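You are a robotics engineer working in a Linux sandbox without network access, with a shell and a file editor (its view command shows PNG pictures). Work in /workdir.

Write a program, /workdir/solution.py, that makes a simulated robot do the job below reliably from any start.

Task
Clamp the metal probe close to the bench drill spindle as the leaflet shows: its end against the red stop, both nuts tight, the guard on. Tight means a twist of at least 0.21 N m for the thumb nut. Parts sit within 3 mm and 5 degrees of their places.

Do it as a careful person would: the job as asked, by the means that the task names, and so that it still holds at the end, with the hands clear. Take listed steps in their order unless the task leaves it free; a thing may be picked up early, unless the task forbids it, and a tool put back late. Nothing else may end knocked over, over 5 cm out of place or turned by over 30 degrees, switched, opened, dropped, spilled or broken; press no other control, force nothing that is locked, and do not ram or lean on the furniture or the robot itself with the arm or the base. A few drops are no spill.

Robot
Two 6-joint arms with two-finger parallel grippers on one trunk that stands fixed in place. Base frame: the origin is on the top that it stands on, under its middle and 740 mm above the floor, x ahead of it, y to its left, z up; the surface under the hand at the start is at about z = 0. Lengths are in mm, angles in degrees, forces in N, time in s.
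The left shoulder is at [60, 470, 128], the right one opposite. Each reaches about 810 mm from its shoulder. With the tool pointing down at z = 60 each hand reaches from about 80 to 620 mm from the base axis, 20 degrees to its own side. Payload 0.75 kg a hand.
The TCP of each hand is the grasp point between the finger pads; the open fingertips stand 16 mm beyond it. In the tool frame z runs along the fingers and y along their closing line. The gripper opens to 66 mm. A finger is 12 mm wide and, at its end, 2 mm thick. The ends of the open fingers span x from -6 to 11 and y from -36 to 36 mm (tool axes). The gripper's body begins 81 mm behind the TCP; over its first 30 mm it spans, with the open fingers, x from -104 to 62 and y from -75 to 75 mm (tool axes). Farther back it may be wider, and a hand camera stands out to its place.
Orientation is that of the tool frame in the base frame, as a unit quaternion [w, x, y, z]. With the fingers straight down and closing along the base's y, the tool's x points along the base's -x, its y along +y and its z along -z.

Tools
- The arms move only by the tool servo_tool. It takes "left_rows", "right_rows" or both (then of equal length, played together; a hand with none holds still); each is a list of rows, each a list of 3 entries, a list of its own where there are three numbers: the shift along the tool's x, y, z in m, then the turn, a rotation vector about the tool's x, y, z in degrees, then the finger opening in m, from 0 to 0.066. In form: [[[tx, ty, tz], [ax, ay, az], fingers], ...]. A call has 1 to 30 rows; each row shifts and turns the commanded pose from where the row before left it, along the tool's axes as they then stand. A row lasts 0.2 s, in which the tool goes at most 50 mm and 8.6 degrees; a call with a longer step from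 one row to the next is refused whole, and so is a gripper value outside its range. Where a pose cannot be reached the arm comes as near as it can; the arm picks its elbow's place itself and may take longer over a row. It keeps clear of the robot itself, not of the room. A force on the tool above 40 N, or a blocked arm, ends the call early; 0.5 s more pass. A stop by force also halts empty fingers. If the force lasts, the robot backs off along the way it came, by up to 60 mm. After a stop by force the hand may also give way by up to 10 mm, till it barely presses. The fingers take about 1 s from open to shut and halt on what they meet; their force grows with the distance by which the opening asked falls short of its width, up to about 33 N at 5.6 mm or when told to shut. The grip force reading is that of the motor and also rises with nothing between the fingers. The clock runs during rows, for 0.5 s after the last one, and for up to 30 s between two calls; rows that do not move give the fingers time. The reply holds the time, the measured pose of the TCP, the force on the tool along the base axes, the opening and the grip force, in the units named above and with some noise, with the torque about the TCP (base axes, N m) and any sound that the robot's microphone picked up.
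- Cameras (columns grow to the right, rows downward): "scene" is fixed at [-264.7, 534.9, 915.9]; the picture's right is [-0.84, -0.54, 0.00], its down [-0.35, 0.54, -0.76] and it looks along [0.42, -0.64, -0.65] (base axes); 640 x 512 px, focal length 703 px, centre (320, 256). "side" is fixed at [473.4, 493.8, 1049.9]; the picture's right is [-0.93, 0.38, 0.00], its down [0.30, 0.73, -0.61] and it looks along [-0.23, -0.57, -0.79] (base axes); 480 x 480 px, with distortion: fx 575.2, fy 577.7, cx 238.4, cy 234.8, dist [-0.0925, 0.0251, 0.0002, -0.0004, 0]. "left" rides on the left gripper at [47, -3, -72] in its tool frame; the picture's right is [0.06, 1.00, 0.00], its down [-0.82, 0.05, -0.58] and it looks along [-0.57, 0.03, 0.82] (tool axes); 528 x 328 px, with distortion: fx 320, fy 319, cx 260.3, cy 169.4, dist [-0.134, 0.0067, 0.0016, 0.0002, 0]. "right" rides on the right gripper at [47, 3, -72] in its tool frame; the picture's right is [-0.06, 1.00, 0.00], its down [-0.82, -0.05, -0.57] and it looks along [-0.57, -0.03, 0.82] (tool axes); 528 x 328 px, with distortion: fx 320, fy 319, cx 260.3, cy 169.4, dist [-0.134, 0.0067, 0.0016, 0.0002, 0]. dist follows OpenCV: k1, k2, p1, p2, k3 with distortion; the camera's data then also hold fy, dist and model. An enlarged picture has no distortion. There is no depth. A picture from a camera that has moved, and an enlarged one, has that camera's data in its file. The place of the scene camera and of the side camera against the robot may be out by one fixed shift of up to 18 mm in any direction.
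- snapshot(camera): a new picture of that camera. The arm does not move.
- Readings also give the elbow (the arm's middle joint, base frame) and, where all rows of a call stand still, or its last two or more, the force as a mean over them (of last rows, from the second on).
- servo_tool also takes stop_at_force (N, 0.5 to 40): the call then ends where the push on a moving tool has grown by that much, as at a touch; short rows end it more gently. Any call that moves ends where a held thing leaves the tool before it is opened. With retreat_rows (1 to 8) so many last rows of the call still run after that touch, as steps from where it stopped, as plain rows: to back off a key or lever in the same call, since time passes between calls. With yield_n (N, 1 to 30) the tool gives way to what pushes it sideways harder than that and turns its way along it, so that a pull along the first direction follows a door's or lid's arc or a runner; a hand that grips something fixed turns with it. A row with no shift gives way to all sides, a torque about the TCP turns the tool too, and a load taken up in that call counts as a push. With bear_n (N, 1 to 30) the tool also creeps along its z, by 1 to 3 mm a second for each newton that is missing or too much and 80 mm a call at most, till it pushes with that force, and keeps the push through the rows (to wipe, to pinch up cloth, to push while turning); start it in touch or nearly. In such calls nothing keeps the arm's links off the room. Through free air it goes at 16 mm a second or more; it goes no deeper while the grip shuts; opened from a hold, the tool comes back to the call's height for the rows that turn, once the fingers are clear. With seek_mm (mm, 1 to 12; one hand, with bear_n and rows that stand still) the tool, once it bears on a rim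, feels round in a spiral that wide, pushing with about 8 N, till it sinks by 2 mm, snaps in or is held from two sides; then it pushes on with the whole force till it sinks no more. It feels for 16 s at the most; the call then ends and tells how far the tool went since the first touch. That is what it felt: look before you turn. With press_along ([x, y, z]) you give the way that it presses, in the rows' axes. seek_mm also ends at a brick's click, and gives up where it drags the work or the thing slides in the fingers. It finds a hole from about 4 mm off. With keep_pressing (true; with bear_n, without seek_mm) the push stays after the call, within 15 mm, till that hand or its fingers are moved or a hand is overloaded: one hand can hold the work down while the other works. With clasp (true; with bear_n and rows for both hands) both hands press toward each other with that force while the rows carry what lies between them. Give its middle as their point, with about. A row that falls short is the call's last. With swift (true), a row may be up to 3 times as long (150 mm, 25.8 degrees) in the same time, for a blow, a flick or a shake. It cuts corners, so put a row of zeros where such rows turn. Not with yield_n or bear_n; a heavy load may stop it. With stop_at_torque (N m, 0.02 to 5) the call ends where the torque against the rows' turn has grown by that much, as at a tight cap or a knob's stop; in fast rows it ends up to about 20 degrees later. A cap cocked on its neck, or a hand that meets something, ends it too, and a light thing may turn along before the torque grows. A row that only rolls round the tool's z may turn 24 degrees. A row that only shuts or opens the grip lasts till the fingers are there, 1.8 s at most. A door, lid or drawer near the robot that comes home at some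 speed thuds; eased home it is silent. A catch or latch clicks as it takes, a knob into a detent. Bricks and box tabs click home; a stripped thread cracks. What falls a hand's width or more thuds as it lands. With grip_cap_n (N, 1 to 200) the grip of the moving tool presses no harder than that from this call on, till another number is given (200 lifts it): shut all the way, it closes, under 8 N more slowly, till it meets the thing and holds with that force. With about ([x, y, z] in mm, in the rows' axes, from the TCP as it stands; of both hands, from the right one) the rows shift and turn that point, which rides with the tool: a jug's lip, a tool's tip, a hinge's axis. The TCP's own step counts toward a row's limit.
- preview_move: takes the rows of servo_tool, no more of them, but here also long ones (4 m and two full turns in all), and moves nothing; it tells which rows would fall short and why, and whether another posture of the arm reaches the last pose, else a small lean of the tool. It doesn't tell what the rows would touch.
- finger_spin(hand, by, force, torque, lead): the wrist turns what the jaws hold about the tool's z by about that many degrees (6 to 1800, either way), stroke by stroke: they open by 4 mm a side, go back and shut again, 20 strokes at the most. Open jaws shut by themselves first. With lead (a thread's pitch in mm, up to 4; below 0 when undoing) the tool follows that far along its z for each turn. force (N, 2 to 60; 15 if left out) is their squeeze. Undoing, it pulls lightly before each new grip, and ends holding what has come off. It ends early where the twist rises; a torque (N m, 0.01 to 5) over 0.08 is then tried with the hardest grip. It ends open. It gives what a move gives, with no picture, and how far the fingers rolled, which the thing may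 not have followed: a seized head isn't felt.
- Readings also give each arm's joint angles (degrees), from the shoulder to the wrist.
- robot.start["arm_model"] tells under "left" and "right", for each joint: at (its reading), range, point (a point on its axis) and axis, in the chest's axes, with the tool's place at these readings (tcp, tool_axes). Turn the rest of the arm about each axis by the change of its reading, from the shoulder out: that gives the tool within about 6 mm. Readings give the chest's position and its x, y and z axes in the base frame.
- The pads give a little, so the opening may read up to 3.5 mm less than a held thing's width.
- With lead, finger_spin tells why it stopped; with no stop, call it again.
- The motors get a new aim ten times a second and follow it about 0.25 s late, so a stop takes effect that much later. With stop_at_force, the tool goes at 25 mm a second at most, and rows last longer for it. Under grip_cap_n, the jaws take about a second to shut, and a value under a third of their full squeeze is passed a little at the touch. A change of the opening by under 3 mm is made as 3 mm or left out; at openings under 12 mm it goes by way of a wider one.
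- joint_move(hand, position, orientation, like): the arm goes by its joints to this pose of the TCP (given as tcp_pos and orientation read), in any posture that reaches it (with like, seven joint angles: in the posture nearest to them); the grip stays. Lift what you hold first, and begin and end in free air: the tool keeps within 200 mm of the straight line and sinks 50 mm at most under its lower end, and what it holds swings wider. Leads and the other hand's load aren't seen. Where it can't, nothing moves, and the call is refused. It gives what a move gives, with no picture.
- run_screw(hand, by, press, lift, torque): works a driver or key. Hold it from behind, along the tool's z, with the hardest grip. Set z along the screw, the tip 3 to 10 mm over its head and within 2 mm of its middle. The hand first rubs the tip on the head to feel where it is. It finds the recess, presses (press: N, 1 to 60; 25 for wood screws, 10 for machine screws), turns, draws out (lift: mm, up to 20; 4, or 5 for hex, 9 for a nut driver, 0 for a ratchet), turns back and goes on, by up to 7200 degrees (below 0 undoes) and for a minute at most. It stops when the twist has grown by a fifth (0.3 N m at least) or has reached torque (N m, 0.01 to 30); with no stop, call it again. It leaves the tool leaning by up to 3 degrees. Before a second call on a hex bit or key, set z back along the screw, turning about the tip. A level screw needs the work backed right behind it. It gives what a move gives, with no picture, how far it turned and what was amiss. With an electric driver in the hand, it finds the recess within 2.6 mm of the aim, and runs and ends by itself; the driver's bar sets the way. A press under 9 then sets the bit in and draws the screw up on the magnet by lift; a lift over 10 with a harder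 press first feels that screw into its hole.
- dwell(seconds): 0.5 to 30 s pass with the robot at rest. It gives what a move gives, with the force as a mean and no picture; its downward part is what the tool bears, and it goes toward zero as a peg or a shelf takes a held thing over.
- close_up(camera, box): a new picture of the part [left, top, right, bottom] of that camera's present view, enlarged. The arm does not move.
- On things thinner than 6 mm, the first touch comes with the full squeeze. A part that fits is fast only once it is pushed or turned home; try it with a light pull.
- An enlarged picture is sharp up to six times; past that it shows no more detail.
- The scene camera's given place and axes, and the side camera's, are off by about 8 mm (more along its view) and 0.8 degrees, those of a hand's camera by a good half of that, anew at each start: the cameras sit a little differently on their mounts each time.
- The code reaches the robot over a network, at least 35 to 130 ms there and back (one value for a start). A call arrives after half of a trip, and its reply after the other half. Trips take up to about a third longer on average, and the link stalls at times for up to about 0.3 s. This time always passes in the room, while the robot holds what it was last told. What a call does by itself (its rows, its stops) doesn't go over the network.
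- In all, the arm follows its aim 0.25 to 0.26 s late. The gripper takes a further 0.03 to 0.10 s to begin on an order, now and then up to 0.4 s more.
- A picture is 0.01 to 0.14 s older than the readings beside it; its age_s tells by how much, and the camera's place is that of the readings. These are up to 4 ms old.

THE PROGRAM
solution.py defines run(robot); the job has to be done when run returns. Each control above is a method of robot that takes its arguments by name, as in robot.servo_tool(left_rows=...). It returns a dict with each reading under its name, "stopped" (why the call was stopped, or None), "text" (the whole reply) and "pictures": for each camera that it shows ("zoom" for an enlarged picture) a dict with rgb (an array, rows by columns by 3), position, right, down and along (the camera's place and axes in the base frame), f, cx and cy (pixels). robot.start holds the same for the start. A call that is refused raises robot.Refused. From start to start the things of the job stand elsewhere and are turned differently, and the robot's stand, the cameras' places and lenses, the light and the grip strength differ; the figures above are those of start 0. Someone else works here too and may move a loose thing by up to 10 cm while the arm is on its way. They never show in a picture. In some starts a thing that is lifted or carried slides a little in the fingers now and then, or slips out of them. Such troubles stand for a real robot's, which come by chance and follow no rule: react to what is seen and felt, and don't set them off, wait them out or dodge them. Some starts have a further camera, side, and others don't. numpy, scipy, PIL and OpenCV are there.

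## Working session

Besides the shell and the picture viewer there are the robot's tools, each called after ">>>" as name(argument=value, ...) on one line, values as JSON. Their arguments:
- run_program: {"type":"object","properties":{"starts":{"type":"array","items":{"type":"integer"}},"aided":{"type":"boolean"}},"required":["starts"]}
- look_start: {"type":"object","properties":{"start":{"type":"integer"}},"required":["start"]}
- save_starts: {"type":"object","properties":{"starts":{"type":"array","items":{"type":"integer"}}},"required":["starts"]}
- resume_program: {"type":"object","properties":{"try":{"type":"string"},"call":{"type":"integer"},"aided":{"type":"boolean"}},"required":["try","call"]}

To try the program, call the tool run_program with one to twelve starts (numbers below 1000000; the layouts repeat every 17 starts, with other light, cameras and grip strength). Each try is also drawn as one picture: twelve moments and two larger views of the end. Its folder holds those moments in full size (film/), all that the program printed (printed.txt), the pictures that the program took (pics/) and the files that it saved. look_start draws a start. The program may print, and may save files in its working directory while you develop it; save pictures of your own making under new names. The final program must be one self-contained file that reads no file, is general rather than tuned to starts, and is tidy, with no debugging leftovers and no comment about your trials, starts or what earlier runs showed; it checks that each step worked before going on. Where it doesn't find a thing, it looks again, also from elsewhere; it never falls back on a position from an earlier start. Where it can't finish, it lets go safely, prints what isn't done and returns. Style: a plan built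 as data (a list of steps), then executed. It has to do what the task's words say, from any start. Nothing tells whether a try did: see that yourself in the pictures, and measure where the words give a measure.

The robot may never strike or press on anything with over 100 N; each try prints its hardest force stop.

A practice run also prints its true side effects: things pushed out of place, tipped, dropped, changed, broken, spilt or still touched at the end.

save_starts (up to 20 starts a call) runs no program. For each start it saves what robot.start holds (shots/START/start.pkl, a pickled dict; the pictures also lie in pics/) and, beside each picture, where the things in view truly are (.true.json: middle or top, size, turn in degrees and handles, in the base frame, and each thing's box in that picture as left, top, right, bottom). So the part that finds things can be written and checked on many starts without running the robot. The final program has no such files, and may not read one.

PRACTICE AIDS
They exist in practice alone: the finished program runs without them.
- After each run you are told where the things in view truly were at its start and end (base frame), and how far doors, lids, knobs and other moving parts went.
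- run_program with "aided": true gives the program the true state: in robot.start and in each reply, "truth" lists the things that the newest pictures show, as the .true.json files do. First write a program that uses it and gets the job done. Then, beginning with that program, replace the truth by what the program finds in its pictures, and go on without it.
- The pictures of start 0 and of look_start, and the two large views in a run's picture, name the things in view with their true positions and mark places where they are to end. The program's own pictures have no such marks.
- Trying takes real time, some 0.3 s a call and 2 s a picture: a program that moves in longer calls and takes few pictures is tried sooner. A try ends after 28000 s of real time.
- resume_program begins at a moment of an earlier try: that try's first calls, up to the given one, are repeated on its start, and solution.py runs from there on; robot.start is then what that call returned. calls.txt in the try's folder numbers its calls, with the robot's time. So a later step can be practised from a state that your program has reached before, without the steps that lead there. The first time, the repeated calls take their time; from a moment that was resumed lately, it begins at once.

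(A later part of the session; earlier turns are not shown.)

```bash
cd /workdir; cat src/90_job.py
```

```text
# --------------------------------------------------------------------------- handling parts


class Fitter:
    """Takes parts up and puts them where they belong."""

    TRIES = 7
    TIGHT = 0.4  # N m beyond what the arm reads while a nut runs free

    def __init__(self, bench):
        self.bench, self.arm, self.room = bench, bench.arm, bench.room
        self.chooser = Chooser(bench)
        self.grasp, self.origin = None, None

    # ----- measuring

    def views_of(self, part):
        view = self.arm.look()
        return [view, self.arm.zoom(view, carry(part.pose, part.kind.shape.points))]

    def measure(self, part):
        """Fit a part that lies loose; tell how far it is from where it was thought to be."""
        views, blockers = self.views_of(part), self.room.bodies(part, self.room.fixed.get('rest'))
        if part.kind is PROBE:
            fit = fit_probe(views, [part.pose], [4, 4, 0.1, 0.1, 0.1, 4], blockers)
        else:
            fit = best_fit(part.kind.shape, views, [part.pose], [4, 4, 0.7, 1, 1, 8], 2.5, blockers)
        moved_by = np.linalg.norm(carry(fit.pose, part.kind.middle) - part.middle)
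        log('  measure', untwist(fit.pose), round(fit.score, 2), round(moved_by, 1))  #dev
        if fit.score < 0.4:
            return np.inf
        part.pose = fit.pose
        return moved_by

    def range_probe(self, probe):
        """One view does not tell how high a thin rod lies: take two, side by side."""
        arm, here, views = self.arm, self.arm.bound_for, []
        for side in (-1, 1):
            poses = [raised(here, 25) @ shift(y=aside * side) for aside in (30, 20, 10, 0)]
            arm.travel(next((pose for pose in poses if arm.space().ease([pose]) > 0), here))
            views.append(arm.look())
        arm.travel(here)
        ray = probe.middle - probe.seen_from
        guesses = [shift(*ray * (level - probe.middle[2]) / ray[2]) @ probe.pose for level in range(2, 52, 6)]
        fit = fit_probe(views, guesses, [5, 5, 5, 4, 4, 4], self.room.bodies(probe, self.room.fixed.get('rest')))
        log('  ranged', fit.pose[:3, 3], round(90 - tilt(fit.pose), 1), round(fit.score, 2))  #dev
        if fit.score < 0.45:
            return np.inf
        along = fit.pose[:3, 2]
        level, across = fit.pose[2, 3], unit(np.cross(EZ, along))
        for usual in (PROBE_RADIUS, PROBE_RADIUS + PROBE.level, PLATE_HEIGHT + PROBE_HEIGHT):
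            if abs(level - usual) < 3 and abs(along[2]) < 0.035:
                level, along = usual, along * [1, 1, 0]
        probe.pose = frame(np.c_[across, np.cross(along, across), along], (*fit.pose[:2, 3], level))
        probe.pose = probe.pose @ shift(z=probe_slide(views, probe.pose) or 0.0)
        probe.seen_from = views[-1].eye
        if level == PROBE_RADIUS + PROBE.level:
            self.room.fixed['rest'] = Solid.of(PROBE_REST, probe.pose, 5)
        return 0.0

    def measure_held(self):
        """Fit the part in the fingers; tell how far it has slid."""
        arm, part = self.arm, self.arm.held
        part.pose = arm.pose @ arm.in_hand
        views = self.views_of(part)
        tool = views[0].pose @ inv(arm.calibration.mount)
        for view in views:
            view.blockers = moved(finger_planes(round(arm.width + 2)), tool)
            view.pose = views[0].pose
        guess = tool @ arm.in_hand
        fit = self.fit_held_probe(views, guess) if part.kind is PROBE else self.fit_held(views, guess, tool)
        change = untwist(inv(guess) @ fit.pose)
        log('  held', change, round(fit.score, 2), 'width', arm.width)  #dev
        self.bench.sight_plate(views[0])
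        if fit.score < 0.3:
            return np.inf
        arm.in_hand, part.pose = inv(tool) @ fit.pose, fit.pose
        return np.linalg.norm(change[:3]) + 0.3 * np.linalg.norm(change[3:])

    def fit_held(self, views, guess, tool):
        shape, doubt = self.arm.held.kind.shape, in_axes([2, 1, 2, 1.5, 3, 1.5], self.arm.in_hand)
        fit = fit_shape(shape, views, guess, doubt, 2.0)
        if fit.score > 0.58:
            return fit
        slides = [shift(*aside * tool[:3, 0] - down * EZ) @ turned(guess, carry(inv(guess) @ tool, TIP), pitch * tool[:3, 1])
                  for aside, down, pitch in itertools.product((-4, 0, 4), (-3, 0, 4, 8), (-12, 0, 12))]
        return max((fit_shape(shape, views, slid, doubt, 2.0) for slid in slides), key=lambda fit: fit.score * fit.support)

    def fit_held_probe(self, views, guess):
        """An end that shows much nearer than it should tells that the probe has sunk in the fingers."""
        fit = best_fit(PROBE.shape, views, [guess], [1, 0.05, 0.05, 0.05, 0.05, 1.5], 2.0)
        slide = probe_slide(views, fit.pose) or 0.0
        log('  slide', round(slide, 1))  #dev
        ends = carry(fit.pose, [PROBE_HALF * EZ, -PROBE_HALF * EZ])
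        sight = ends[np.argmax(ends @ views[0].pose[:3, 2])] - views[0].eye
        sunk = slide * (sight @ fit.pose[:3, 2]) * sight[2] / (sight[:2] @ sight[:2])
        fit.pose = fit.pose @ shift(z=slide) if abs(slide) < 2 else raised(fit.pose, -np.clip(sunk, 0, 10))
        return fit

    def sits(self, step, part):
        """Whether the camera shows a part in its place."""
        goal = nearest(part.kind.alike(self.bench.plate @ step.goal), part.pose)
        if part.kind is PROBE:
            return self.probe_sits(part, goal)
        views, blockers = self.views_of(part), self.room.bodies(part)
        fits = [fit_shape(part.kind.shape, views, guess, [2, 2, 2, 2, 2, 3], 2.0, blockers) for guess in (goal, part.pose)]
        fit = max(fits, key=lambda fit: fit.score)
        off = untwist(inv(goal) @ fit.pose)
        log('  result', off, round(fit.score, 2))  #dev
        if fit.score > 0.4:
            part.pose = fit.pose
        return fit.score > 0.4 and np.abs(off[:3]).max() < 3.2 and np.abs(off[3:]).max() < 5

    def probe_sits(self, probe, goal):
        """Whether the probe lies along the grooves, with its end at the stop."""
        stop = next(part for part in self.room.parts if part.kind is STOP and part.mounted)
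        views, blockers = self.views_of(stop), self.room.bodies(probe, stop)
        at_stop = fit_shape(STOP.shape, views, stop.pose, [2, 2, 0.05, 0.05, 0.05, 0.05], 2.0,
                            blockers + moved(probe.bodies, goal))
        goal = shift(*(at_stop.pose - stop.pose)[:3, 3]) @ goal
        fit = best_fit(PROBE.shape, views[:1], [goal], [3, 0.05, 0.05, 0.05, 0.05, 2], 2.0, blockers)
        off, slide = untwist(inv(goal) @ fit.pose), probe_slide(views, fit.pose)
        log('  result', off, round(fit.score, 2), 'end', slide, 'stop', (at_stop.pose - stop.pose)[:3, 3], round(at_stop.score, 2))  #dev
        probe.seen_from = views[0].eye
        return (fit.score > 0.4 and abs(off[0]) < 2 and np.abs(off[3:]).max() < 1.5
                and slide is not None and abs(slide) < 1.8)

    # ----- taking up and putting down

    def pick(self, part, grasp, tool):
        arm, name = self.arm, part.kind.name
        arm.opening = FULL_OPENING
        arm.travel(back(tool, STANDOFF))
        if (self.range_probe(part) if part.kind is PROBE else self.measure(part)) > 12:
            self.bench.find_again(part)
            raise Trouble(f'the {name} is not where it was')
        tool = nearest(grasp.sides(part.kind, part.pose) or [tool], tool)
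        if self.chooser.space(grasp, part).ease([tool, back(tool, 20)]) < -4:
            raise Trouble(f'the {name} lies otherwise than it seemed to')
        arm.opening = grasp.opening
        arm.settle(back(tool, 22), tool[:3, 2], tolerance=min(1.5, (grasp.opening - grasp.pinch.width) / 6))
        before = part.pose
        if self.measure(part) > 3:
            arm.glide(back(tool, STANDOFF))
            raise Trouble(f'the {name} has moved')
        tool = part.pose @ inv(before) @ tool
        square = nearest(grasp.square.sides(part.kind, part.pose) or [tool], tool) if grasp.swivel or grasp.roll else tool
        arm.glide(tool, pace=4)
        log('  at grasp', untwist(inv(tool) @ arm.pose), carry(arm.pose, TIP))  #dev
        arm.grip(0)
        log('  gripped', arm.width, arm.reply['right_finger_force'], untwist(inv(tool) @ arm.pose))  #dev
        if not max(grasp.pinch.width - 3.5, 0.4) < arm.width < grasp.pinch.width + 1.5:
            arm.grip(grasp.opening)
            arm.glide(back(tool, STANDOFF))
            raise Trouble(f'the fingers missed the {name}')
        part.pose = nearest(part.kind.alike(part.pose), square @ inv(grasp.tool))
        self.grasp, self.origin = grasp.square, part.pose
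        arm.held, arm.in_hand, arm.held_width = part, inv(arm.pose) @ tool @ inv(square) @ part.pose, arm.width
        arm.glide(raised(tool, self.bench.lift(part)), pace=6)

    def release(self):
        """Let go, and draw the hand back."""
        arm = self.arm
        arm.held.pose, arm.held = arm.pose @ arm.in_hand, None
        arm.grip(self.grasp.opening)
        arm.glide(back(arm.bound_for, STANDOFF), pace=10)

    def set_down(self, pose):
        """Put the held part on the bench at this pose."""
        arm, part = self.arm, self.arm.held
        tool = self.chooser.best_side(part, pose, self.grasp)[1]
        if tool is None:
            raise Trouble(f'the {part.kind.name} cannot be put down there')
        pose = tool @ inv(self.grasp.tool)
        arm.travel(raised(tool, HOVER))
        self.measure_held()
        flat = pose @ inv(arm.in_hand)
        if self.chooser.space(self.grasp).ease([flat]) < -8:
            lowest = [carry(at, part.kind.shape.points)[:, 2].min() for at in (pose, tool @ arm.in_hand)]
            flat = raised(tool, max(lowest[0] - lowest[1], 0))
        arm.glide(raised(flat, 6), raised(flat, -1), pace=4)
        self.release()
        part.pose, part.seen_from = pose, carry(arm.pose, arm.calibration.mount[:3, 3])

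    def fetch(self, step):
        """Take up a part for a step, in a grasp with which it can be put in its place."""
        bench, chooser = self.bench, self.chooser
        bench.search(bench.plate[:3, 3], lambda: not bench.loose(step.kind))
        parts = bench.loose(step.kind)
        if not parts:
            raise Trouble(f'no {step.kind.name} is to be seen')
        endings = chooser.endings(step, parts[0])
        for _ in range(3):
            (_, grasp, tool), part = max(((chooser.direct(endings, part, part.pose), part) for part in parts),
                                         key=lambda option: option[0][0])
            if grasp is not None:
                log('direct', part.middle, grasp.lean, grasp.cost)  #dev
                return self.pick(part, grasp, tool)
            detour = chooser.detour(endings, parts)
            if detour is None:
                break
            log('detour', detour[0].middle, detour[1][2:], untwist(detour[3]))  #dev
            self.pick(*detour[:3])
            self.set_down(detour[3])
        raise Trouble(f'there is no way to hold the {step.kind.name}')

    # ----- fitting

    def height(self, step):
        """How far the held part stands above its place."""
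        return (self.arm.pose @ self.arm.in_hand)[2, 3] - (self.bench.plate @ step.goal)[2, 3]

    def line_up(self, step):
        """Bring a part to rest just over its pin; give the tool's pose with the part in its place."""
        arm, bench = self.arm, self.bench
        if arm.held is None:
            self.fetch(step)
        tool = self.chooser.place_side(step, arm.held, self.grasp)[1]
        place = inv(bench.plate) @ tool @ inv(self.grasp.tool)
        arm.travel(raised(tool, step.rise + HOVER))
        slid = self.measure_held()
        for _ in range(4):
            tool = bench.plate @ place @ inv(arm.in_hand)
            if slid > 30 or self.chooser.space(self.grasp).ease([tool]) < -4:
                self.set_down(self.origin)
                raise Trouble(f'the {step.kind.name} has slid too far in the fingers')
            if slid > 3:
                arm.glide(raised(tool, step.rise + 14))
            arm.settle(raised(tool, step.rise + 4), -EZ, arm.in_hand[:3, 3])
            slid = self.measure_held()
            if slid < 0.9:
                break
        return tool

    def lower(self, step, tool, height, past):
        """Push the part down to a height, feeling round for the hole if it halts above; tell if it got past."""
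        arm = self.arm
        arm.glide(raised(tool, height), pace=4)
        log('  down', height, round(self.height(step), 1), untwist(inv(tool) @ arm.pose), arm.reply['right_ft_force'])  #dev
        for radius in (1.2, 2.2, 3.2):
            if self.height(step) < past:
                return True
            arm.follow([shift(*radius * way) @ raised(tool, height) for way in [*ring(10), 0 * EX]])
            log('  wiggled', radius, round(self.height(step), 1), untwist(inv(tool) @ arm.pose), arm.reply['right_ft_force'])  #dev
        return self.height(step) < past

    def slide_on(self, step):
        """Put a part on its pins."""
        arm = self.arm
        tool = self.line_up(step)
        for height, past in [*((entry - 11, entry - 5.5) for entry in step.entries if entry > 11), (-4, 2.5)]:
            if not self.lower(step, tool, height, past):
                arm.glide(raised(tool, step.rise + HOVER))
                raise Trouble(f'the {step.kind.name} does not go onto its pin')
        arm.glide(tool)
        self.leave(step)

    def lay_in(self, step):
        """Lower the probe into the grooves, between the stop and the spindle, and push it to the stop."""
        arm, along = self.arm, self.bench.plate[:3, 1]
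        tool = self.line_up(step._replace(goal=shift(y=2.0) @ step.goal))
        arm.glide(raised(tool, -2), pace=3)
        log('  down', untwist(inv(tool) @ arm.pose), arm.reply['right_ft_force'])  #dev
        if self.height(step) > 4:
            arm.glide(raised(tool, step.rise + HOVER))
            self.set_down(self.origin)
            raise Trouble('the probe does not go down into the grooves')
        arm.glide(shift(*-7 * along) @ raised(tool, -1), pace=1.5)
        log('  slid', untwist(inv(tool) @ arm.pose), arm.reply['right_ft_force'])  #dev
        self.leave(step)

    def leave(self, step):
        """Let the part go and see, if need be from elsewhere, that it is in its place."""
        part, goal = self.arm.held, self.bench.plate @ step.goal
        self.release()
        self.arm.grip(FULL_OPENING)
        bearing = heading(self.arm.pose @ inv(DOWN))
        for aside in (0, 30, -30):
            if aside:
                self.bench.look_at(carry(goal, part.kind.middle), 170, bearing + aside, (15, 30, 0))
            if self.sits(step, part):
                part.pose, part.mounted = goal, True
                return
        raise Trouble(f'the {part.kind.name} does not sit in its place')

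    # ----- screwing

    def longest_stroke(self, step, nut):
        """The longest free clockwise stroke round a nut: its angle, the grasp, and the tool's pose at its start."""
        goal, options = self.bench.plate @ step.goal, []
        for grasp in grasps(NUT):
            if abs(grasp.lean - step.lean) <= 10:
                space = self.chooser.space(grasp, nut)
                tools = [goal @ turn(z=-angle) @ grasp.tool for angle in range(0, 360, 5)]
                free = [space.ease([tool, raised(tool, step.rise + 4)]) > 3 for tool in tools]
                for first, tool in enumerate(tools):
                    count = [*np.roll(free, -first)[:34], False].index(False) - 1
                    if count > 0 and space.ease([back(tool, STANDOFF)]) > 0:
                        options.append((5 * count, grasp, tool))
        if not options:
            raise Trouble('there is no room to turn the thumb nut')
        return max(options, key=lambda option: option[0] - abs(option[1].lean - step.lean))

    def nut_height(self, step, nut):
        """Look how high a nut stands over its seat; None where it does not show."""
        goal = self.bench.plate @ step.goal
        fit = fit_shape(NUT.shape, self.views_of(nut), nut.pose, [1, 1, 3, 2, 2, 1], 2.0, self.room.bodies(nut))
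        log('  nut', untwist(inv(goal) @ fit.pose), round(fit.score, 2), truth(self.arm, 'thumb nut'))  #dev
        return (inv(goal) @ fit.pose)[2, 3] if fit.score > 0.45 else None

    def twist_on(self, nut):
        """The torque with which a nut resists being turned clockwise."""
        reply, side = self.arm.reply, self.arm.side
        lever = (self.arm.pose - nut.pose)[:3, 3] / 1000
        return reply[f'{side}_wrist_torque'][2] + np.cross(lever, reply[f'{side}_ft_force'])[2]

    def tighten(self, step):
        """Run a nut down stroke by stroke, and once it is on its seat turn it on till it is tight."""
        arm, goal = self.arm, self.bench.plate @ step.goal
        nut = min((part for part in self.room.parts if part.kind is NUT),
                  key=lambda part: np.linalg.norm((part.pose - goal)[:2, 3]))
        angle, grasp, start = self.longest_stroke(step, nut)
        axis, height = inv(grasp.tool)[:3, 3], (inv(goal) @ nut.pose)[2, 3]
        log('  stroke', angle, grasp.lean, arm.chain.joints(start))  #dev

        def at(turned_by, rise):
            return raised(spun(start, axis, -turned_by), rise)

        arm.opening = grasp.opening
        arm.travel(back(at(0, height), STANDOFF))
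        self.bench.sight_plate(arm.look())
        start = self.bench.plate @ inv(goal @ inv(step.goal)) @ start
        arm.settle(back(at(0, height), 15), start[:3, 2], axis)
        arm.glide(at(0, height), pace=4)
        idle, seated, tight = [], False, False
        for count in range(int(12 * 360 / angle)):
            if seated or count % 4 == 0:
                seen = self.nut_height(step, nut)
                height = max(height if seen is None else seen, -0.5)
            arm.opening = 0.0
            if seated and height < 2:
                tight = self.draw_tight(nut, [at(a, height) for a in np.arange(0, angle / 2, 2.0)], np.median(idle or [0.1]))
                seated = not tight and self.twist_on(nut) > self.TIGHT / 2
            else:
                press = 3 if height > step.rise - 1.5 else 1
                poses = [at(a, height - press) for a in np.linspace(0, angle, int(angle / 8) + 2)[1:]]
                seated = bool(arm.follow([arm.bound_for, *poses], stop_at_torque=0.3))
                idle += [] if seated else [self.twist_on(nut)]
                log('  turned', count, arm.reply['clock'], round(height, 1), arm.width, round(self.twist_on(nut), 2), arm.reply['right_wrist_torque'], arm.reply['right_ft_force'])  #dev
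            if abs(arm.width - grasp.pinch.width) > 4:
                tight = None
            reached = np.clip(angle / 2 + wrap(heading(start @ inv(arm.pose)) - angle / 2), 0, angle)
            height -= PITCH * reached / 360
            nut.pose = raised(self.bench.plate @ step.goal, height)
            arm.grip(grasp.opening)
            arm.follow([at(a, height) for a in [*np.linspace(reached, 0, int(reached / 20) + 2)[1:], 0]], swift=True)
            arm.learn_sag(0.3)
            if tight is not False:
                break
        self.nut_height(step, nut)  #dev
        arm.glide(back(arm.bound_for, STANDOFF), pace=10)
        if not tight:
            raise Trouble('the thumb nut does not come tight')

    def draw_tight(self, nut, poses, idle):
        """Turn a nut through these poses, one by one, till it resists enough; tell if it does."""
        for pose in poses:
            self.arm.follow([pose] * 3)
            log('  tighter', round(heading(poses[0] @ inv(pose))), round(heading(poses[0] @ inv(self.arm.pose)), 1), round(self.twist_on(nut), 2), round(idle, 2), self.arm.reply['right_wrist_torque'], self.arm.reply['right_ft_force'], self.arm.width)  #dev
            if self.twist_on(nut) > max(idle, 0) + self.TIGHT:
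                return True
        return False

    # ----- going on after trouble

    def recover(self):
        """Look for a part that has left the fingers."""
        arm = self.arm
        if arm.slipped:
            part, arm.held = arm.held, None
            part.pose = arm.pose @ arm.in_hand
            arm.grip(FULL_OPENING)
            self.bench.find_again(part)

    def do(self, step):
        """Carry a step out, and try again where it goes wrong."""
        for tries_left in reversed(range(self.TRIES)):
            try:
                self.recover()
                return step.action(self, step)
            except Trouble as trouble:
                print(f'{step.title}: {trouble}')
                if not tries_left:
                    raise

    def stand_back(self):
        """Put down what the hand holds, and take it clear of the work."""
        arm = self.arm
        if arm.held is not None and not arm.slipped:
            self.set_down(self.origin)
        arm.held, arm.opening = None, FULL_OPENING
        arm.travel(arm.home)


# --------------------------------------------------------------------------- the job


class Step(NamedTuple):
    title: str
    action: Callable
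    kind: Kind
    goal: np.ndarray  # the part's pose on the plate
    entries: tuple  # the heights over its place at which the part meets its pins
    lean: float = 35.0  # the lean of the hand that shows the part best

    @property
    def rise(self):
        return self.entries[0]


def on_studs(title, action, kind, level, pins):
    return [Step(f'{title} {which}', action, kind, shift(STUD_X, y, level), tuple(top - level for top in pins))
            for which, y in zip(('by the drill', 'by the end stop'), STUD_YS)]


PLAN = [
    *on_studs('Fit the cradle', Fitter.slide_on, CRADLE, 0.0, (STUD_HEIGHT, GUIDE_HEIGHT)),
    Step('Fit the end stop', Fitter.slide_on, STOP, shift(PROBE_X, STOP_Y), (STOP_PIN_HEIGHT,), lean=0.0),
    Step('Lay the probe in', Fitter.lay_in, PROBE,
         shift(PROBE_X, STOP_Y + STOP_RADIUS + PROBE_HALF, PROBE_HEIGHT) @ ON_SIDE, (16,), lean=10.0),
    *on_studs('Fit the strap', Fitter.slide_on, STRAP, 25.0, (STUD_HEIGHT, GUIDE_HEIGHT)),
    *on_studs('Fit the collar', Fitter.slide_on, COLLAR, 35.0, (STUD_HEIGHT,)),
    *on_studs('Put on the thumb nut', Fitter.slide_on, NUT, THREAD_HEIGHT, (STUD_HEIGHT,)),
    *on_studs('Tighten the thumb nut', Fitter.tighten, NUT, 44.0, (THREAD_HEIGHT,)),
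    Step('Fit the guard', Fitter.slide_on, GUARD, shift(GUARD_X, GUARD_Y), (GUARD_PIN_HEIGHT,), lean=45.0),
]


def run(robot):
    bench = Bench(robot)
    fitter = Fitter(bench)
    left = list(PLAN)
    first = load_state(bench)  #dev
    left = left[first or 0:]  #dev
    if first is not None: bench.survey = lambda: None  #dev
    try:
        bench.survey()
        while left:
            save_state(bench, len(PLAN) - len(left))  #dev
            if len(PLAN) - len(left) >= DEV['until']: return  #dev
            log('=====', left[0].title)  #dev
            fitter.do(left[0])
            left.pop(0)
    except (Trouble, robot.Refused) as trouble:
        print(f'Giving up: {trouble}')
    save_state(bench, 99)  #dev
    try:
        fitter.stand_back()
    except (Trouble, robot.Refused) as trouble:
        print(f'The hand cannot stand back: {trouble}')
    print('Not done: ' + '; '.join(step.title for step in left) if left else 'The probe is clamped and the guard is on.')
```

```bash
cd /workdir; cat dev/hooks.py dev/mock.py dev/lib.py dev/ed.py dev/mk.sh dev/mocks.sh dev/sh.py dev/resume.py
```

```text
import pickle, time, copy
np.set_printoptions(precision=2, suppress=True, linewidth=220)
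DEV = {'dumps': [], 'last': '', 'states': {}, 'calls': 0, 'state': None, 'until': 99, 't0': time.time()}
def log(*a):
    DEV['last'] = ' '.join(str(x) for x in a)[:60]
    print(*a)
class Counted:
    def __init__(self, robot):
        self._r = robot
        self.start = DEV['state']['start'] if DEV['state'] else robot.start
        self.Refused = robot.Refused
    def __getattr__(self, name):
        f = getattr(self._r, name)
        def g(*a, **k):
            DEV['calls'] += 1
            r = f(*a, **k)
            if isinstance(r, dict) and r.get('truth'): DEV['truth'] = r['truth']
            return r
        return g
def dump(view, tool, arm):
    room = arm.room
    pic = {k: v for k, v in view.picture.items()}
    pic['rgb'] = cv2.imencode('.jpg', np.asarray(pic['rgb'], np.uint8)[..., ::-1], [cv2.IMWRITE_JPEG_QUALITY, 97, cv2.IMWRITE_JPEG_SAMPLING_FACTOR, cv2.IMWRITE_JPEG_SAMPLING_FACTOR_444])[1]
    DEV['dumps'].append(dict(pic=pic, pose=view.pose, tool=tool, width=arm.width, tag=DEV['last'], clock=arm.reply['clock'],
        plate=arm.calibration.plate, held=arm.held and arm.held.kind.name, in_hand=arm.in_hand, mount=arm.calibration.mount,
        fixed={k: v.pose for k, v in room.fixed.items()},
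        parts=[(p.kind.name, p.pose, p.mounted, p is arm.held) for p in room.parts]))
    print('      #%d' % (len(DEV['dumps']) - 1), end=' ')
def truth(arm, name):
    t = DEV.get('truth') or []
    return [{k: v for k, v in x.items() if k not in ('name', 'size', 'box', 'foot_top_z')} for x in t if isinstance(x, dict) and x.get('name') == name and x['centre'][2] > 30] or str(t)[:300]
def wanted_steps(robot):
    return range(11)
def light(reply):
    out = {k: v for k, v in reply.items() if k != 'pictures'}
    out['pictures'] = {c: {k: v for k, v in p.items() if k != 'rgb'} for c, p in (reply.get('pictures') or {}).items()}
    return out
def save_state(bench, key):
    arm, room = bench.arm, bench.room
    DEV['states'][key] = copy.deepcopy(dict(calls=DEV['calls'], start=light(bench.arm.robot.start), key=key,
        arm={k: getattr(arm, k) for k in ('aim', 'opening', 'goal', 'sag', 'drag', 'in_hand', 'home')}, reply=light(arm.reply),
        values=arm.calibration.values, sights=arm.calibration.sights, floor=room.floor,
        fixed={k: (v.points.astype(np.float32), v.bodies, v.pose) for k, v in room.fixed.items()},
        parts=[(KINDS.index(p.kind), p.pose, p.merit, p.mounted, p is arm.held) for p in room.parts]))
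    print('\n===== state', key, 'call', DEV['calls'], 'clock', arm.reply['clock'], 'real', round(time.time() - DEV['t0']), 'cpu', round(time.process_time()))
def load_state(bench):
    s = DEV['state']
    if not s:
        return None
    arm, room = bench.arm, bench.room
    for k, v in s['arm'].items(): setattr(arm, k, v)
    arm.reply = s['reply']; DEV['calls'] = s['calls']
    arm.calibration.values, arm.calibration.sights, room.floor = s['values'], s['sights'], s['floor']
    room.fixed = {k: Solid(*v) for k, v in s['fixed'].items()}
    for k, pose, merit, mounted, held in s['parts']:
        p = Part(KINDS[k], pose, merit); p.mounted = mounted; room.parts.append(p)
        if held: arm.held = p
    return s['key']
def save_dumps():
    pickle.dump(DEV['dumps'], open('dumps.pkl', 'wb'))
    pickle.dump(DEV['states'], open('states.pkl', 'wb'))
    print('\n' + ' ' * 3000)
_run = run
def run(robot):
    try:
        _run(Counted(robot))
    except Exception:
        import traceback; print(traceback.format_exc())
    finally:
        save_dumps()
"""logic test of solution.py with ideal sight and crude physics: mock.py LAYOUT [seed] [troubles]"""
import sys, json, glob, pickle, time, os, importlib.util
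import numpy as np
spec = importlib.util.spec_from_file_location('S', os.environ.get('SOL', '/workdir/solution.py')); S = importlib.util.module_from_spec(spec); spec.loader.exec_module(S)
globals().update({k: v for k, v in vars(S).items() if not k.startswith('__')})
NAMES = {'probe cradle': CRADLE, 'strap clamp': STRAP, 'clamp collar': COLLAR, 'thumb nut': NUT, 'end stop': STOP, 'spark guard': GUARD, 'short metal probe': PROBE}
INFO = np.diag([100, 100, 30, 300, 300, 300.])
class World:
    class Refused(Exception): pass
    def __init__(w, s, seed=0, troubles=''):
        w.rng = np.random.default_rng(seed); w.troubles = troubles
        T = {}
        for f in glob.glob('/workdir/shots/%d/pics/*.true.json' % s):
            for t in json.load(open(f))['things']: T[(t['name'], tuple(t['centre']))] = t
        w.start = pickle.load(open('/workdir/shots/%d/start.pkl' % s, 'rb'))
        w.plate = shift(330, -212, 16); w.parts = []; w.fixed = {}
        x, y, a = json.load(open('/workdir/dev/leaflets.json'))[str(s)]; w.leaflet = shift(x - 3, y) @ turn(z=a)
        for t in T.values():
            k = NAMES.get(t['name'])
            if not k: continue
            p = shift(*t['centre'][:2], k.level) @ turn(z=t['yaw'] + 90) @ k.rests[0]
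            if k is not PROBE: p = p @ shift(*-k.middle * [1, 1, 0])
            w.parts.append(Part(k, p, 1.0))
            if k is PROBE: w.fixed['rest'] = Solid.of(PROBE_REST, p, 5)
        w.fixed['plate'] = Solid.of([cylinder(*b) for b in DRILL + PINS] + [corners((*-PLATE_HALF, -PLATE_HEIGHT), (*PLATE_HALF, 0))], w.plate, 6)
        w.fixed['leaflet'] = Solid.of(LEAFLET, w.leaflet, 14)
        w.chain = Chain(w.start['arm_model']['right'], np.array(w.start['chest position']))
        q = w.start['right_orientation']; w.aim = frame(Rotation.from_quat([*q[1:], q[0]]).as_matrix(), w.start['right_tcp_pos'])
        w.q = w.chain.joints(w.aim); w.width = 66.; w.clock = 0.; w.held = None; w.calls = 0; w.pics = 0
        w.mount = inv(w.aim) @ camera_pose(w.start['pictures']['right']); w.cpu = time.process_time(); w.worst = 99; w.tight = {}
    @property
    def tool(w): return w.chain.links(w.q)[-1]
    def reply(w, stopped=None, pictures=None):
        now = time.process_time(); w.clock += 0.1; w.calls += 1; w.start['right_ft_force'] = [0, 0, 0]
        r = dict(w.start); t = w.tool; q = Rotation.from_matrix(t[:3, :3]).as_quat()
        r.update(clock=round(w.clock, 1), stopped=stopped, text='chest position' + ' ' * 200, right_tcp_pos=t[:3, 3].tolist(), right_orientation=[q[3], *q[:3]],
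                 right_gripper_width=w.width, right_finger_force=30. if w.held else 0., pictures=pictures or {}, right_wrist_torque=[0, 0, getattr(w, 'torque', 0)])
        return r
    def stud(w, part):
        p = (inv(w.plate) @ part.pose)[:3, 3]
        return next((y for y in STUD_YS if part.kind is NUT and np.hypot(p[0] - STUD_X, p[1] - y) < 2.5 and p[2] < STUD_HEIGHT), None)
    def fingers(w, want):
        if w.held and want > w.width + 1:
            part, w.held = w.held[0], None
            if w.stud(part) is None:
                local = inv(w.plate) @ part.pose
                goals = [w.plate @ st.goal @ sym for st in PLAN if st.kind is part.kind for sym in part.kind.symmetries]
                near = min(goals, key=lambda g: np.abs(g - part.pose).sum())
                if np.linalg.norm((near - part.pose)[:2, 3]) < 7 and (near - part.pose)[2, 3] > -30: part.pose = near
                else: w.land(part)
        if not w.held and want < w.width:
            for part in w.parts:
                local = carry(inv(w.tool) @ part.pose, part.kind.cloud)
                inside = local[(np.abs(local[:, 0] - 3) < 12) & (local[:, 2] < 18.5) & (local[:, 2] > -20) & (np.abs(local[:, 1]) < w.width / 2 + 1)]
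                if len(inside) > 3 and want < 60.5:
                    pinches = part.kind.pinches
                    if not part.kind.round:
                        pin = max(pinches, key=lambda p: abs(part.pose[:3, :3] @ p.closing @ w.tool[:3, 1]))
                        c = part.pose[:3, :3] @ pin.closing; c = c * np.sign(c @ w.tool[:3, 1])
                        at = carry(part.pose, pin.point); part.pose = shift(*at) @ align(c, w.tool[:3, 1]) @ shift(*-at) @ part.pose
                    else: pin = pinches[0]
                    if want > pin.width: continue
                    if w.stud(part) is None: part.pose = shift(*-carry(inv(w.tool) @ part.pose, pin.point)[1] * w.tool[:3, 1]) @ part.pose
                    w.held, w.width = (part, inv(w.tool) @ part.pose), pin.width - 0.8
                    break
        if not w.held: w.width = want
    def land(w, part):
        best = max(part.kind.rests, key=lambda r: r[2, :3] @ part.pose[2, :3])
        at = part.middle; part.pose = shift(*at) @ align(part.pose[:3, :3] @ best[2, :3], EZ) @ shift(*-at) @ part.pose
        on = (np.abs(carry(inv(w.plate), at)[:2]) < PLATE_HALF).all()
        part.pose = shift(z=16 * on - carry(part.pose, part.kind.shape.points)[:, 2].min()) @ part.pose
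    def servo_tool(w, right_rows, swift=False, stop_at_torque=None, **options):
        assert 1 <= len(right_rows) <= 30
        k = 3 if swift else 1; stopped = None; w.torque = 0
        for t, r, f in right_rows:
            assert np.linalg.norm(t) <= 0.05 * k and np.linalg.norm(r) <= 8.6 * k and 0 <= f <= 0.066, (t, r, f)
            w.aim = w.aim @ twist(np.r_[np.array(t) * 1000, r]); w.clock += 0.2
            q = w.chain.joints(w.aim)
            if q is None or w.chain.slack(w.aim) < -1: print('MOCK: limit', q)
            if q is None: continue
            if not np.any(t) and not np.any(r): w.clock += min(abs(f * 1000 - w.width) / 66, 0 if w.held and f * 1000 < w.width else 1)
            before = w.tool
            w.q = np.clip(w.q, q - Arm.FRICTION, q + Arm.FRICTION); w.fingers(f * 1000)
            if w.held:
                part = w.held[0]; y = w.stud(part)
                if y is None: part.pose = w.tool @ w.held[1]
                else:
                    h = (inv(w.plate) @ part.pose)[2, 3] if y in w.tight else max((inv(w.plate) @ w.tool @ w.held[1])[2, 3], 52.)
                    h += 1.25 * heading(w.tool @ inv(before)) / 360; 
                    if h <= 52: w.tight[y] = h < 44
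                    part.pose = w.plate @ shift(STUD_X, y, max(h, 44))
                    w.q = w.chain.joints(shift(z=(part.pose - w.tool @ w.held[1])[2, 3]) @ w.tool)
                    if h < 44:
                        w.torque = 0.5
                        if stop_at_torque: stopped = 'torque'; w.aim = w.tool; break
                if 's' in w.troubles and y is None and w.rng.random() < 0.002 and w.tool[2, 3] > 50:
                    print('MOCK: drop', part.kind.name, part.middle); w.held = None; w.width = f * 1000; w.land(part); stopped = 'left the tool'; w.aim = w.tool; break
            elif 'm' in w.troubles and w.rng.random() < 0.002:
                part = w.parts[w.rng.integers(len(w.parts))]
                if part.middle[2] < 30 and not (np.abs(carry(inv(w.plate), part.middle)[:2]) < PLATE_HALF).all() and part.kind is not PROBE:
                    pose = shift(*w.rng.uniform(-70, 70, 2)) @ spun(part.pose, part.kind.middle, w.rng.uniform(-30, 30))
                    others = np.vstack([carry(o.pose, o.points) for o in [*w.parts, *w.fixed.values()] if o is not part])
                    if cKDTree(others).query(carry(pose, part.points))[0].min() > 10 and np.hypot(pose[0, 3] - 60, pose[1, 3] + 470) > 150:
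                        print('MOCK: move', part.kind.name, part.middle, carry(pose, part.kind.middle)); part.pose = pose
            pts = np.vstack([carry(o.pose, o.points) for o in [*w.parts, *w.fixed.values()] if not (isinstance(o, Part) and np.linalg.norm(o.middle - carry(w.tool, TIP)) < 45)])
            pts = pts[np.linalg.norm(pts - carry(w.tool, (0, 0, -80)), axis=1) < 200]
            g = min(gap(BODY_PLANES, w.tool, pts), gap(finger_planes(round(w.width)), w.tool, pts) + 2)
            if g < 1.5: print('MOCK: near', round(g, 1), carry(w.tool, TIP).round())
            w.worst = min(w.worst, g)
        w.clock += 0.5
        return w.reply(stopped)
    def picture(w):
        p = dict(w.start['pictures']['right']); c = w.tool @ w.mount; w.pics += 1
        p.update(position=c[:3, 3], right=c[:3, 0], down=c[:3, 1], along=c[:3, 2]); return p
    def snapshot(w, camera): return w.reply(pictures={camera: w.picture()})
    def close_up(w, camera, box): return w.reply(pictures={'zoom': w.picture()})
    def dwell(w, seconds): w.clock += seconds; return w.reply()
    def finger_spin(w, **k): return w.reply()
    def preview_move(w, **k): return dict(w.reply(), text='every row is in reach')
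def patch(w):
    def fit_shape(shape, views, guess, doubt, reach=4., blockers=(), start=None):
        if shape is PLATE: return Fit(w.plate, .8, 500, INFO)
        kind = next((k for k in KINDS if k.shape is shape), None)
        if kind is None: return Fit(np.eye(4), .8, 500, INFO)
        poses = [p.pose @ sym for p in w.parts if p.kind is kind for sym in kind.symmetries]
        pose = min(poses, key=lambda p: np.abs(carry(p, kind.cloud[::10]) - carry(guess, kind.cloud[::10])).mean())
        if kind.round: pose = pose @ turn(z=heading(inv(pose) @ guess))
        if np.linalg.norm(carry(pose, kind.middle) - carry(guess, kind.middle)) > 3 * reach + 4 or not views[0].shows(carry(pose, kind.cloud)).any(): return Fit(guess, .1, 10, INFO)
        return Fit(pose, .8, 300, INFO)
    def find_parts(view, kinds, blockers, level=0.):
        return [(1.2, p.kind, p.pose) for p in w.parts if p.kind in kinds and not (w.held and w.held[0] is p) and view.shows(carry(p.pose, p.kind.painted) + EZ, blockers).mean() > 0.7
                and abs(carry(p.pose, p.kind.shape.points)[:, 2].min() - max(level, p.kind.level)) < (30 if p.kind is PROBE else 3)]
    S.probe_slide = lambda *a: 0.0
    S.fit_shape, S.find_parts = fit_shape, find_parts
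    S.find_plate = lambda view: Fit(w.plate, .8 * view.shows(w.plate[None, :3, 3])[0], 500, INFO)
    S.find_leaflet = lambda *a: w.leaflet
    S.dump = lambda *a: None; S.save_dumps = lambda: None
if __name__ == '__main__':
    os.chdir('/tmp'); w = World(int(sys.argv[1]), *([int(sys.argv[2])] + sys.argv[3:] if sys.argv[2:] else [])); patch(w)
    S.run(w)
    done = [min(np.linalg.norm(p.pose[:3, 3] - (w.plate @ st.goal)[:3, 3]) for p in w.parts if p.kind is st.kind) < 1 for st in PLAN]
    print('RESULT', sys.argv[1:], ''.join('+' if d else '-' for d in done), 'clock', round(w.clock), 'calls', w.calls, 'pics', w.pics, 'cpu', round(time.process_time()), 'worst gap', round(w.worst, 1))
from scipy.optimize import least_squares
import glob,os,sys,pickle,json
_here='/workdir/dev'
for _f in sorted(glob.glob(_here+'/../src/[0-9]*.py')): exec(compile(open(_f).read(),_f,'exec'))
from PIL import Image
np.set_printoptions(precision=2, suppress=True, linewidth=200)
def campose(p): return frame(np.array([p['right'],p['down'],p['along']]).T,p['position'])
def toolpose(r,h='right'):
    q=r[h+'_orientation']; return frame(Rotation.from_quat([*q[1:],q[0]]).as_matrix(),r[h+'_tcp_pos'])
def overlay(view,items,k=2,rot=True,blockers=(),gain=1.0):
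    im=cv2.resize(np.clip(255*(view.rgb/255)**(1/gain),0,255).astype(np.uint8),None,fx=k,fy=k,interpolation=cv2.INTER_CUBIC)
    for shape,pose in items:
        e=Edges(view,shape,pose,1.0,blockers)
        if not len(e.points): continue
        m,t=e.match(pose,0.3)
        for p,tt,w in zip(e.pixels,t,e.weight):
            c=(0,255,0) if tt>0.3*w else (255,0,255)
            cv2.circle(im,tuple(int(round(x*16)) for x in ((p+.5)*k-.5)),12,c,-1,cv2.LINE_AA,4)
    return im[::-1,::-1] if rot else im
def mont(ims,nc,out='/workdir/pics/m.png'):
    ims=list(ims); h=max(i.shape[0] for i in ims); w=max(i.shape[1] for i in ims)
    M=np.zeros((h*((len(ims)+nc-1)//nc),w*nc,3),np.uint8)
    for k,i in enumerate(ims): M[k//nc*h:k//nc*h+i.shape[0],k%nc*w:k%nc*w+i.shape[1]]=i
    Image.fromarray(M).save(out)
def load(run):
    run=glob.glob('/workdir/runs/'+run+'*')[0]
    D=pickle.load(open(run+'/dumps.pkl','rb'))
    for d in D:
        if d['pic']['rgb'].ndim<3: d['pic']['rgb']=cv2.imdecode(d['pic']['rgb'],1)[...,::-1].copy()
    return D
KIND={k.name:k for k in KINDS}
def viewof(d): return View(d['pic'],d['pose'],moved(finger_planes(round(d['width'])),d['tool']))
class FakeRobot:
    def __init__(s,start): s.start=start
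def bench_of(run,key):
    s=pickle.load(open(glob.glob('/workdir/runs/'+run+'*')[0]+'/states.pkl','rb'))[key]
    b=Bench(FakeRobot(s['start'])); arm,room=b.arm,b.room
    for k,v in s['arm'].items(): setattr(arm,k,v)
    arm.reply=s['reply']; arm.calibration.values,arm.calibration.sights,room.floor=s['values'],s['sights'],s['floor']
    room.fixed={k:Solid(*v) for k,v in s['fixed'].items()}
    for k,pose,merit,mounted,held in s['parts']:
        p=Part(KINDS[k],pose,merit); p.mounted=mounted; room.parts.append(p)
    return b
def log(*a): print(*a)
def dump(*a): pass
def sub(p,*pairs):
    p='/workdir/'+p; s=open(p).read()
    for a,b in pairs:
        assert s.count(a)==1,(p,a,s.count(a))
        s=s.replace(a,b)
    open(p,'w').write(s)
def cut(p,start,end,new):
    """replace from the start marker up to (not including) the end marker"""
    p='/workdir/'+p; s=open(p).read()
    assert s.count(start)==1,(p,start,s.count(start))
    i=s.index(start); j=s.index(end,i+len(start)) if end else len(s)
    open(p,'w').write(s[:i]+new+s[j:])
#!/bin/bash
cd /workdir
if [ "$1" = final ]; then cat src/[0-9]*.py | grep -v '#dev$' > solution.py
elif [ -z "$1" ]; then cat src/[0-9]*.py dev/hooks.py > solution.py
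else cat src/[0-9]*.py dev/hooks.py "$@" > solution.py; fi
python3 -m py_compile solution.py && echo built $(wc -l < solution.py)
#!/bin/bash
# mocks.sh "seed troubles" layouts...
cd /workdir; a=$1; shift
printf '%s\n' "$@" | xargs -P2 -I{} sh -c "OMP_NUM_THREADS=1 timeout 280 python3 dev/mock.py {} $a > /tmp/m{}.txt 2>&1"
for s in "$@"; do grep -E 'MOCK|[a-z]: the|: there|: no |: a pose|Error|Giving|cannot|RESULT' /tmp/m$s.txt | cut -c1-150 | uniq -c | tail -${N:-6}; done
"""usage: sh.py RUN n n n ... (n: picture numbers; suffix r = raw) -> pics/m.png"""
exec(open('/workdir/dev/lib.py').read())
D=load(sys.argv[1]); ims=[]
for a in sys.argv[2:]:
    raw=a.endswith('r'); i=int(a.rstrip('r')); d=D[i]; v=viewof(d)
    nxt=D[min(i+(1 if 'dist' not in d['pic'] else 2),len(D)-1)]
    items=[] if raw else [(PLATE,d['plate'])]+[(KIND[n].shape,p) for n,p,m,h in d['parts']]
    k=min(1.0,700/v.size[0]) if v.size[0]>600 else 700/v.size[0]
    im=overlay(v,items,k=k,gain=1.3).copy()
    cv2.putText(im,'#%d'%i,(5,18),0,0.6,(255,255,0),2); ims.append(im)
mont(ims,2)
"""usage: resume.py RUN KEY [UNTIL] [extra.py] -> builds solution.py that goes on from that state"""
import sys, pickle, base64, zlib, subprocess, glob
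run = glob.glob('/workdir/runs/' + sys.argv[1] + '*')[0]
s = pickle.load(open(run + '/states.pkl', 'rb'))[int(sys.argv[2])]
open('/tmp/state.py', 'w').write("import base64, zlib\nDEV['state'] = pickle.loads(zlib.decompress(base64.b64decode(%r)))\nDEV['until'] = %s\n" % (base64.b64encode(zlib.compress(pickle.dumps(s))), sys.argv[3] if len(sys.argv) > 3 else 99))
subprocess.run(['/workdir/dev/mk.sh', '/tmp/state.py', *sys.argv[4:]])
print('try', run.split('/')[-1], 'call', s['calls'])
```

```bash
cd /workdir; cat dev/x13.py; ls runs; grep -h "STOP" runs/014*/printed.txt | sed 's/.*STOP//' | cut -c1-110 | sed 's/[0-9.-]\+/N/g' | sort | uniq -c | sort -rn | head; grep -n "left the\|slipped" runs/014*/printed.txt | cut -c1-200
```

```text
TCPS = {1:(285.4,-305.9),2:(269.4,-320.6),3:(287.9,-303.9),6:(311.0,-384.8),8:(315.6,-473.6),9:(289.9,-301.9),12:(289.0,-451.5),13:(291.6,-300.7),14:(276.7,-377.6)}
PLANS = {1:[1,5,7,9], 9:[0,4,6,8], 2:[1,5,7,9], 3:[0,1,2,3,10], 13:[0,1,2,3,4], 8:[0,4,6,8], 12:[2,10,0,1,3], 14:[1,5,7,9], 6:[1,5,7,9]}
def which(robot):
    p = np.array(robot.start['right_tcp_pos'][:2])
    return min(TCPS, key=lambda s: np.linalg.norm(p - TCPS[s]))
def spin_on(self, step):
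    arm = self.arm
    tool = self.line_up(step)
    arm.glide(raised(tool, step.rise - 7), pace=3)
    log('  on tip', round(self.height(step), 1), untwist(inv(tool) @ arm.pose), arm.reply['right_ft_force'])
    nut, arm.held = arm.held, None
    stops = 0
    for k in range(12):
        arm.reply = arm.robot.finger_spin(hand='right', by=360 if k < 2 else 1080, lead=1.25, torque=0.3)
        log('  spin', k, arm.reply['clock'], round(self.height(step), 1), untwist(inv(tool) @ arm.pose), arm.reply['stopped'], '|', arm.reply['text'][:330], '|', arm.reply['text'].split('chest position')[-1][100:])
        stop = arm.reply['stopped']
        nut.pose = raised(self.bench.plate @ step.goal, self.height(step))
        views = self.views_of(nut)
        fit = fit_shape(NUT.shape, views, nut.pose, [1, 1, 3, 2, 2, 1], 2.0, self.room.bodies(nut))
        log('  nut', untwist(inv(self.bench.plate @ step.goal) @ fit.pose), round(fit.score, 2), truth(arm, 'thumb nut'))
        stops += bool(stop) or (inv(self.bench.plate @ step.goal) @ fit.pose)[2, 3] < 1
        if stops >= 2: break
    arm.aim, arm.goal = arm.read(), arm.readings
    arm.opening = 45
    arm.glide(back(arm.bound_for, STANDOFF), pace=10)
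    nut.pose, nut.mounted = self.bench.plate @ step.goal, True
_grasps = grasps
def _run(robot):
    global grasps
    s = which(robot)
    log('start', s)
    if s in (2, 14):
        PLAN[9] = PLAN[9]._replace(action=spin_on, lean=0.0)
        grasps = lambda kind: [g._replace(tool=g.tool @ shift(x=3.3)) for g in _grasps(kind) if g.lean == 0] if kind is NUT else _grasps(kind)
    bench = Bench(robot)
    fitter = Fitter(bench)
    bench.survey()
    for n in PLANS[s]:
        step = PLAN[n]
        save_state(bench, n)
        log('=====', step.title)
        if fitter.arm.reply['clock'] > 620: break
        try:
            fitter.do(step)
        except Trouble as t:
            log('FAILED', t)
            if fitter.arm.held is not None: fitter.set_down(fitter.origin)
    save_state(bench, 11)
DEV['strokes'] = 45
Fitter.TRIES = 3
002_start0
003_start0
004_start0
005_start0
006_start0
007_start0
008_start1
008_start2
008_start3
008_start4
009_start1
010_start1
011_start1
012_start1
013_start1
013_start12
013_start13
013_start14
013_start2
013_start3
013_start8
013_start9
014_start17
014_start19
014_start21
014_start22
014_start23
014_start24
014_start27
014_start28
014_start29
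014_start30
014_start32
014_start33
     14  stopped in row N (right hand): the torque grew by the amount asked; the commanded pose is now the measured on
      5  stopped in row N (right hand): the torque grew by the amount asked; the commanded pose is now the measured o
      4  stopped in row N (right hand): the held thing left the tool; the commanded pose is now the measured one N [
      3  stopped in row N (right hand): the held thing left the tool; the commanded pose is now the measured one N 
      3  stopped in row N (right hand): the force on the tool passed its limit at N N (the readings are from after t
      2  stopped in row N (right hand): the force on the tool passed its limit at N N (the readings are from after th
runs/014_start17/printed.txt:77:STOP stopped in row 7 (right hand): the held thing left the tool; the commanded pose is now the measured one 0.0 [-4.0, -6.3, -2.3]
runs/014_start17/printed.txt:78:Fit the cradle by the end stop: the cradle slipped out of the fingers
runs/014_start17/printed.txt:261:STOP stopped in row 6 (right hand): the held thing left the tool; the commanded pose is now the measured one 0.0 [0.1, 0.3, -0.4]
runs/014_start17/printed.txt:262:Put on the thumb nut by the drill: the thumb nut slipped out of the fingers
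runs/014_start19/printed.txt:156:STOP stopped in row 5 (right hand): the held thing left the tool; the commanded pose is now the measured one 0.0 [-0.4, 0.8, -0.5]
runs/014_start19/printed.txt:157:Fit the strap by the end stop: the strap slipped out of the fingers
runs/014_start19/printed.txt:212:STOP stopped in row 8 (right hand): the held thing left the tool; the commanded pose is now the measured one 0.0 [1.1, -0.6, 0.4]
runs/014_start19/printed.txt:213:Fit the collar by the end stop: the collar slipped out of the fingers
runs/014_start21/printed.txt:358:STOP stopped in row 12 (right hand): the held thing left the tool; the commanded pose is now the measured one 0.0 [-0.3, -0.6, 1.1]
runs/014_start27/printed.txt:185:STOP stopped in row 12 (right hand): the held thing left the tool; the commanded pose is now the measured one 0.0 [2.7, 1.4, 0.3]
runs/014_start27/printed.txt:186:Fit the collar by the end stop: the collar slipped out of the fingers
runs/014_start33/printed.txt:76:STOP stopped in row 26 (right hand): the held thing left the tool; the commanded pose is now the measured one 0.0 [1.6, 0.6, 1.0]
runs/014_start33/printed.txt:77:Fit the cradle by the end stop: the cradle slipped out of the fingers
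```

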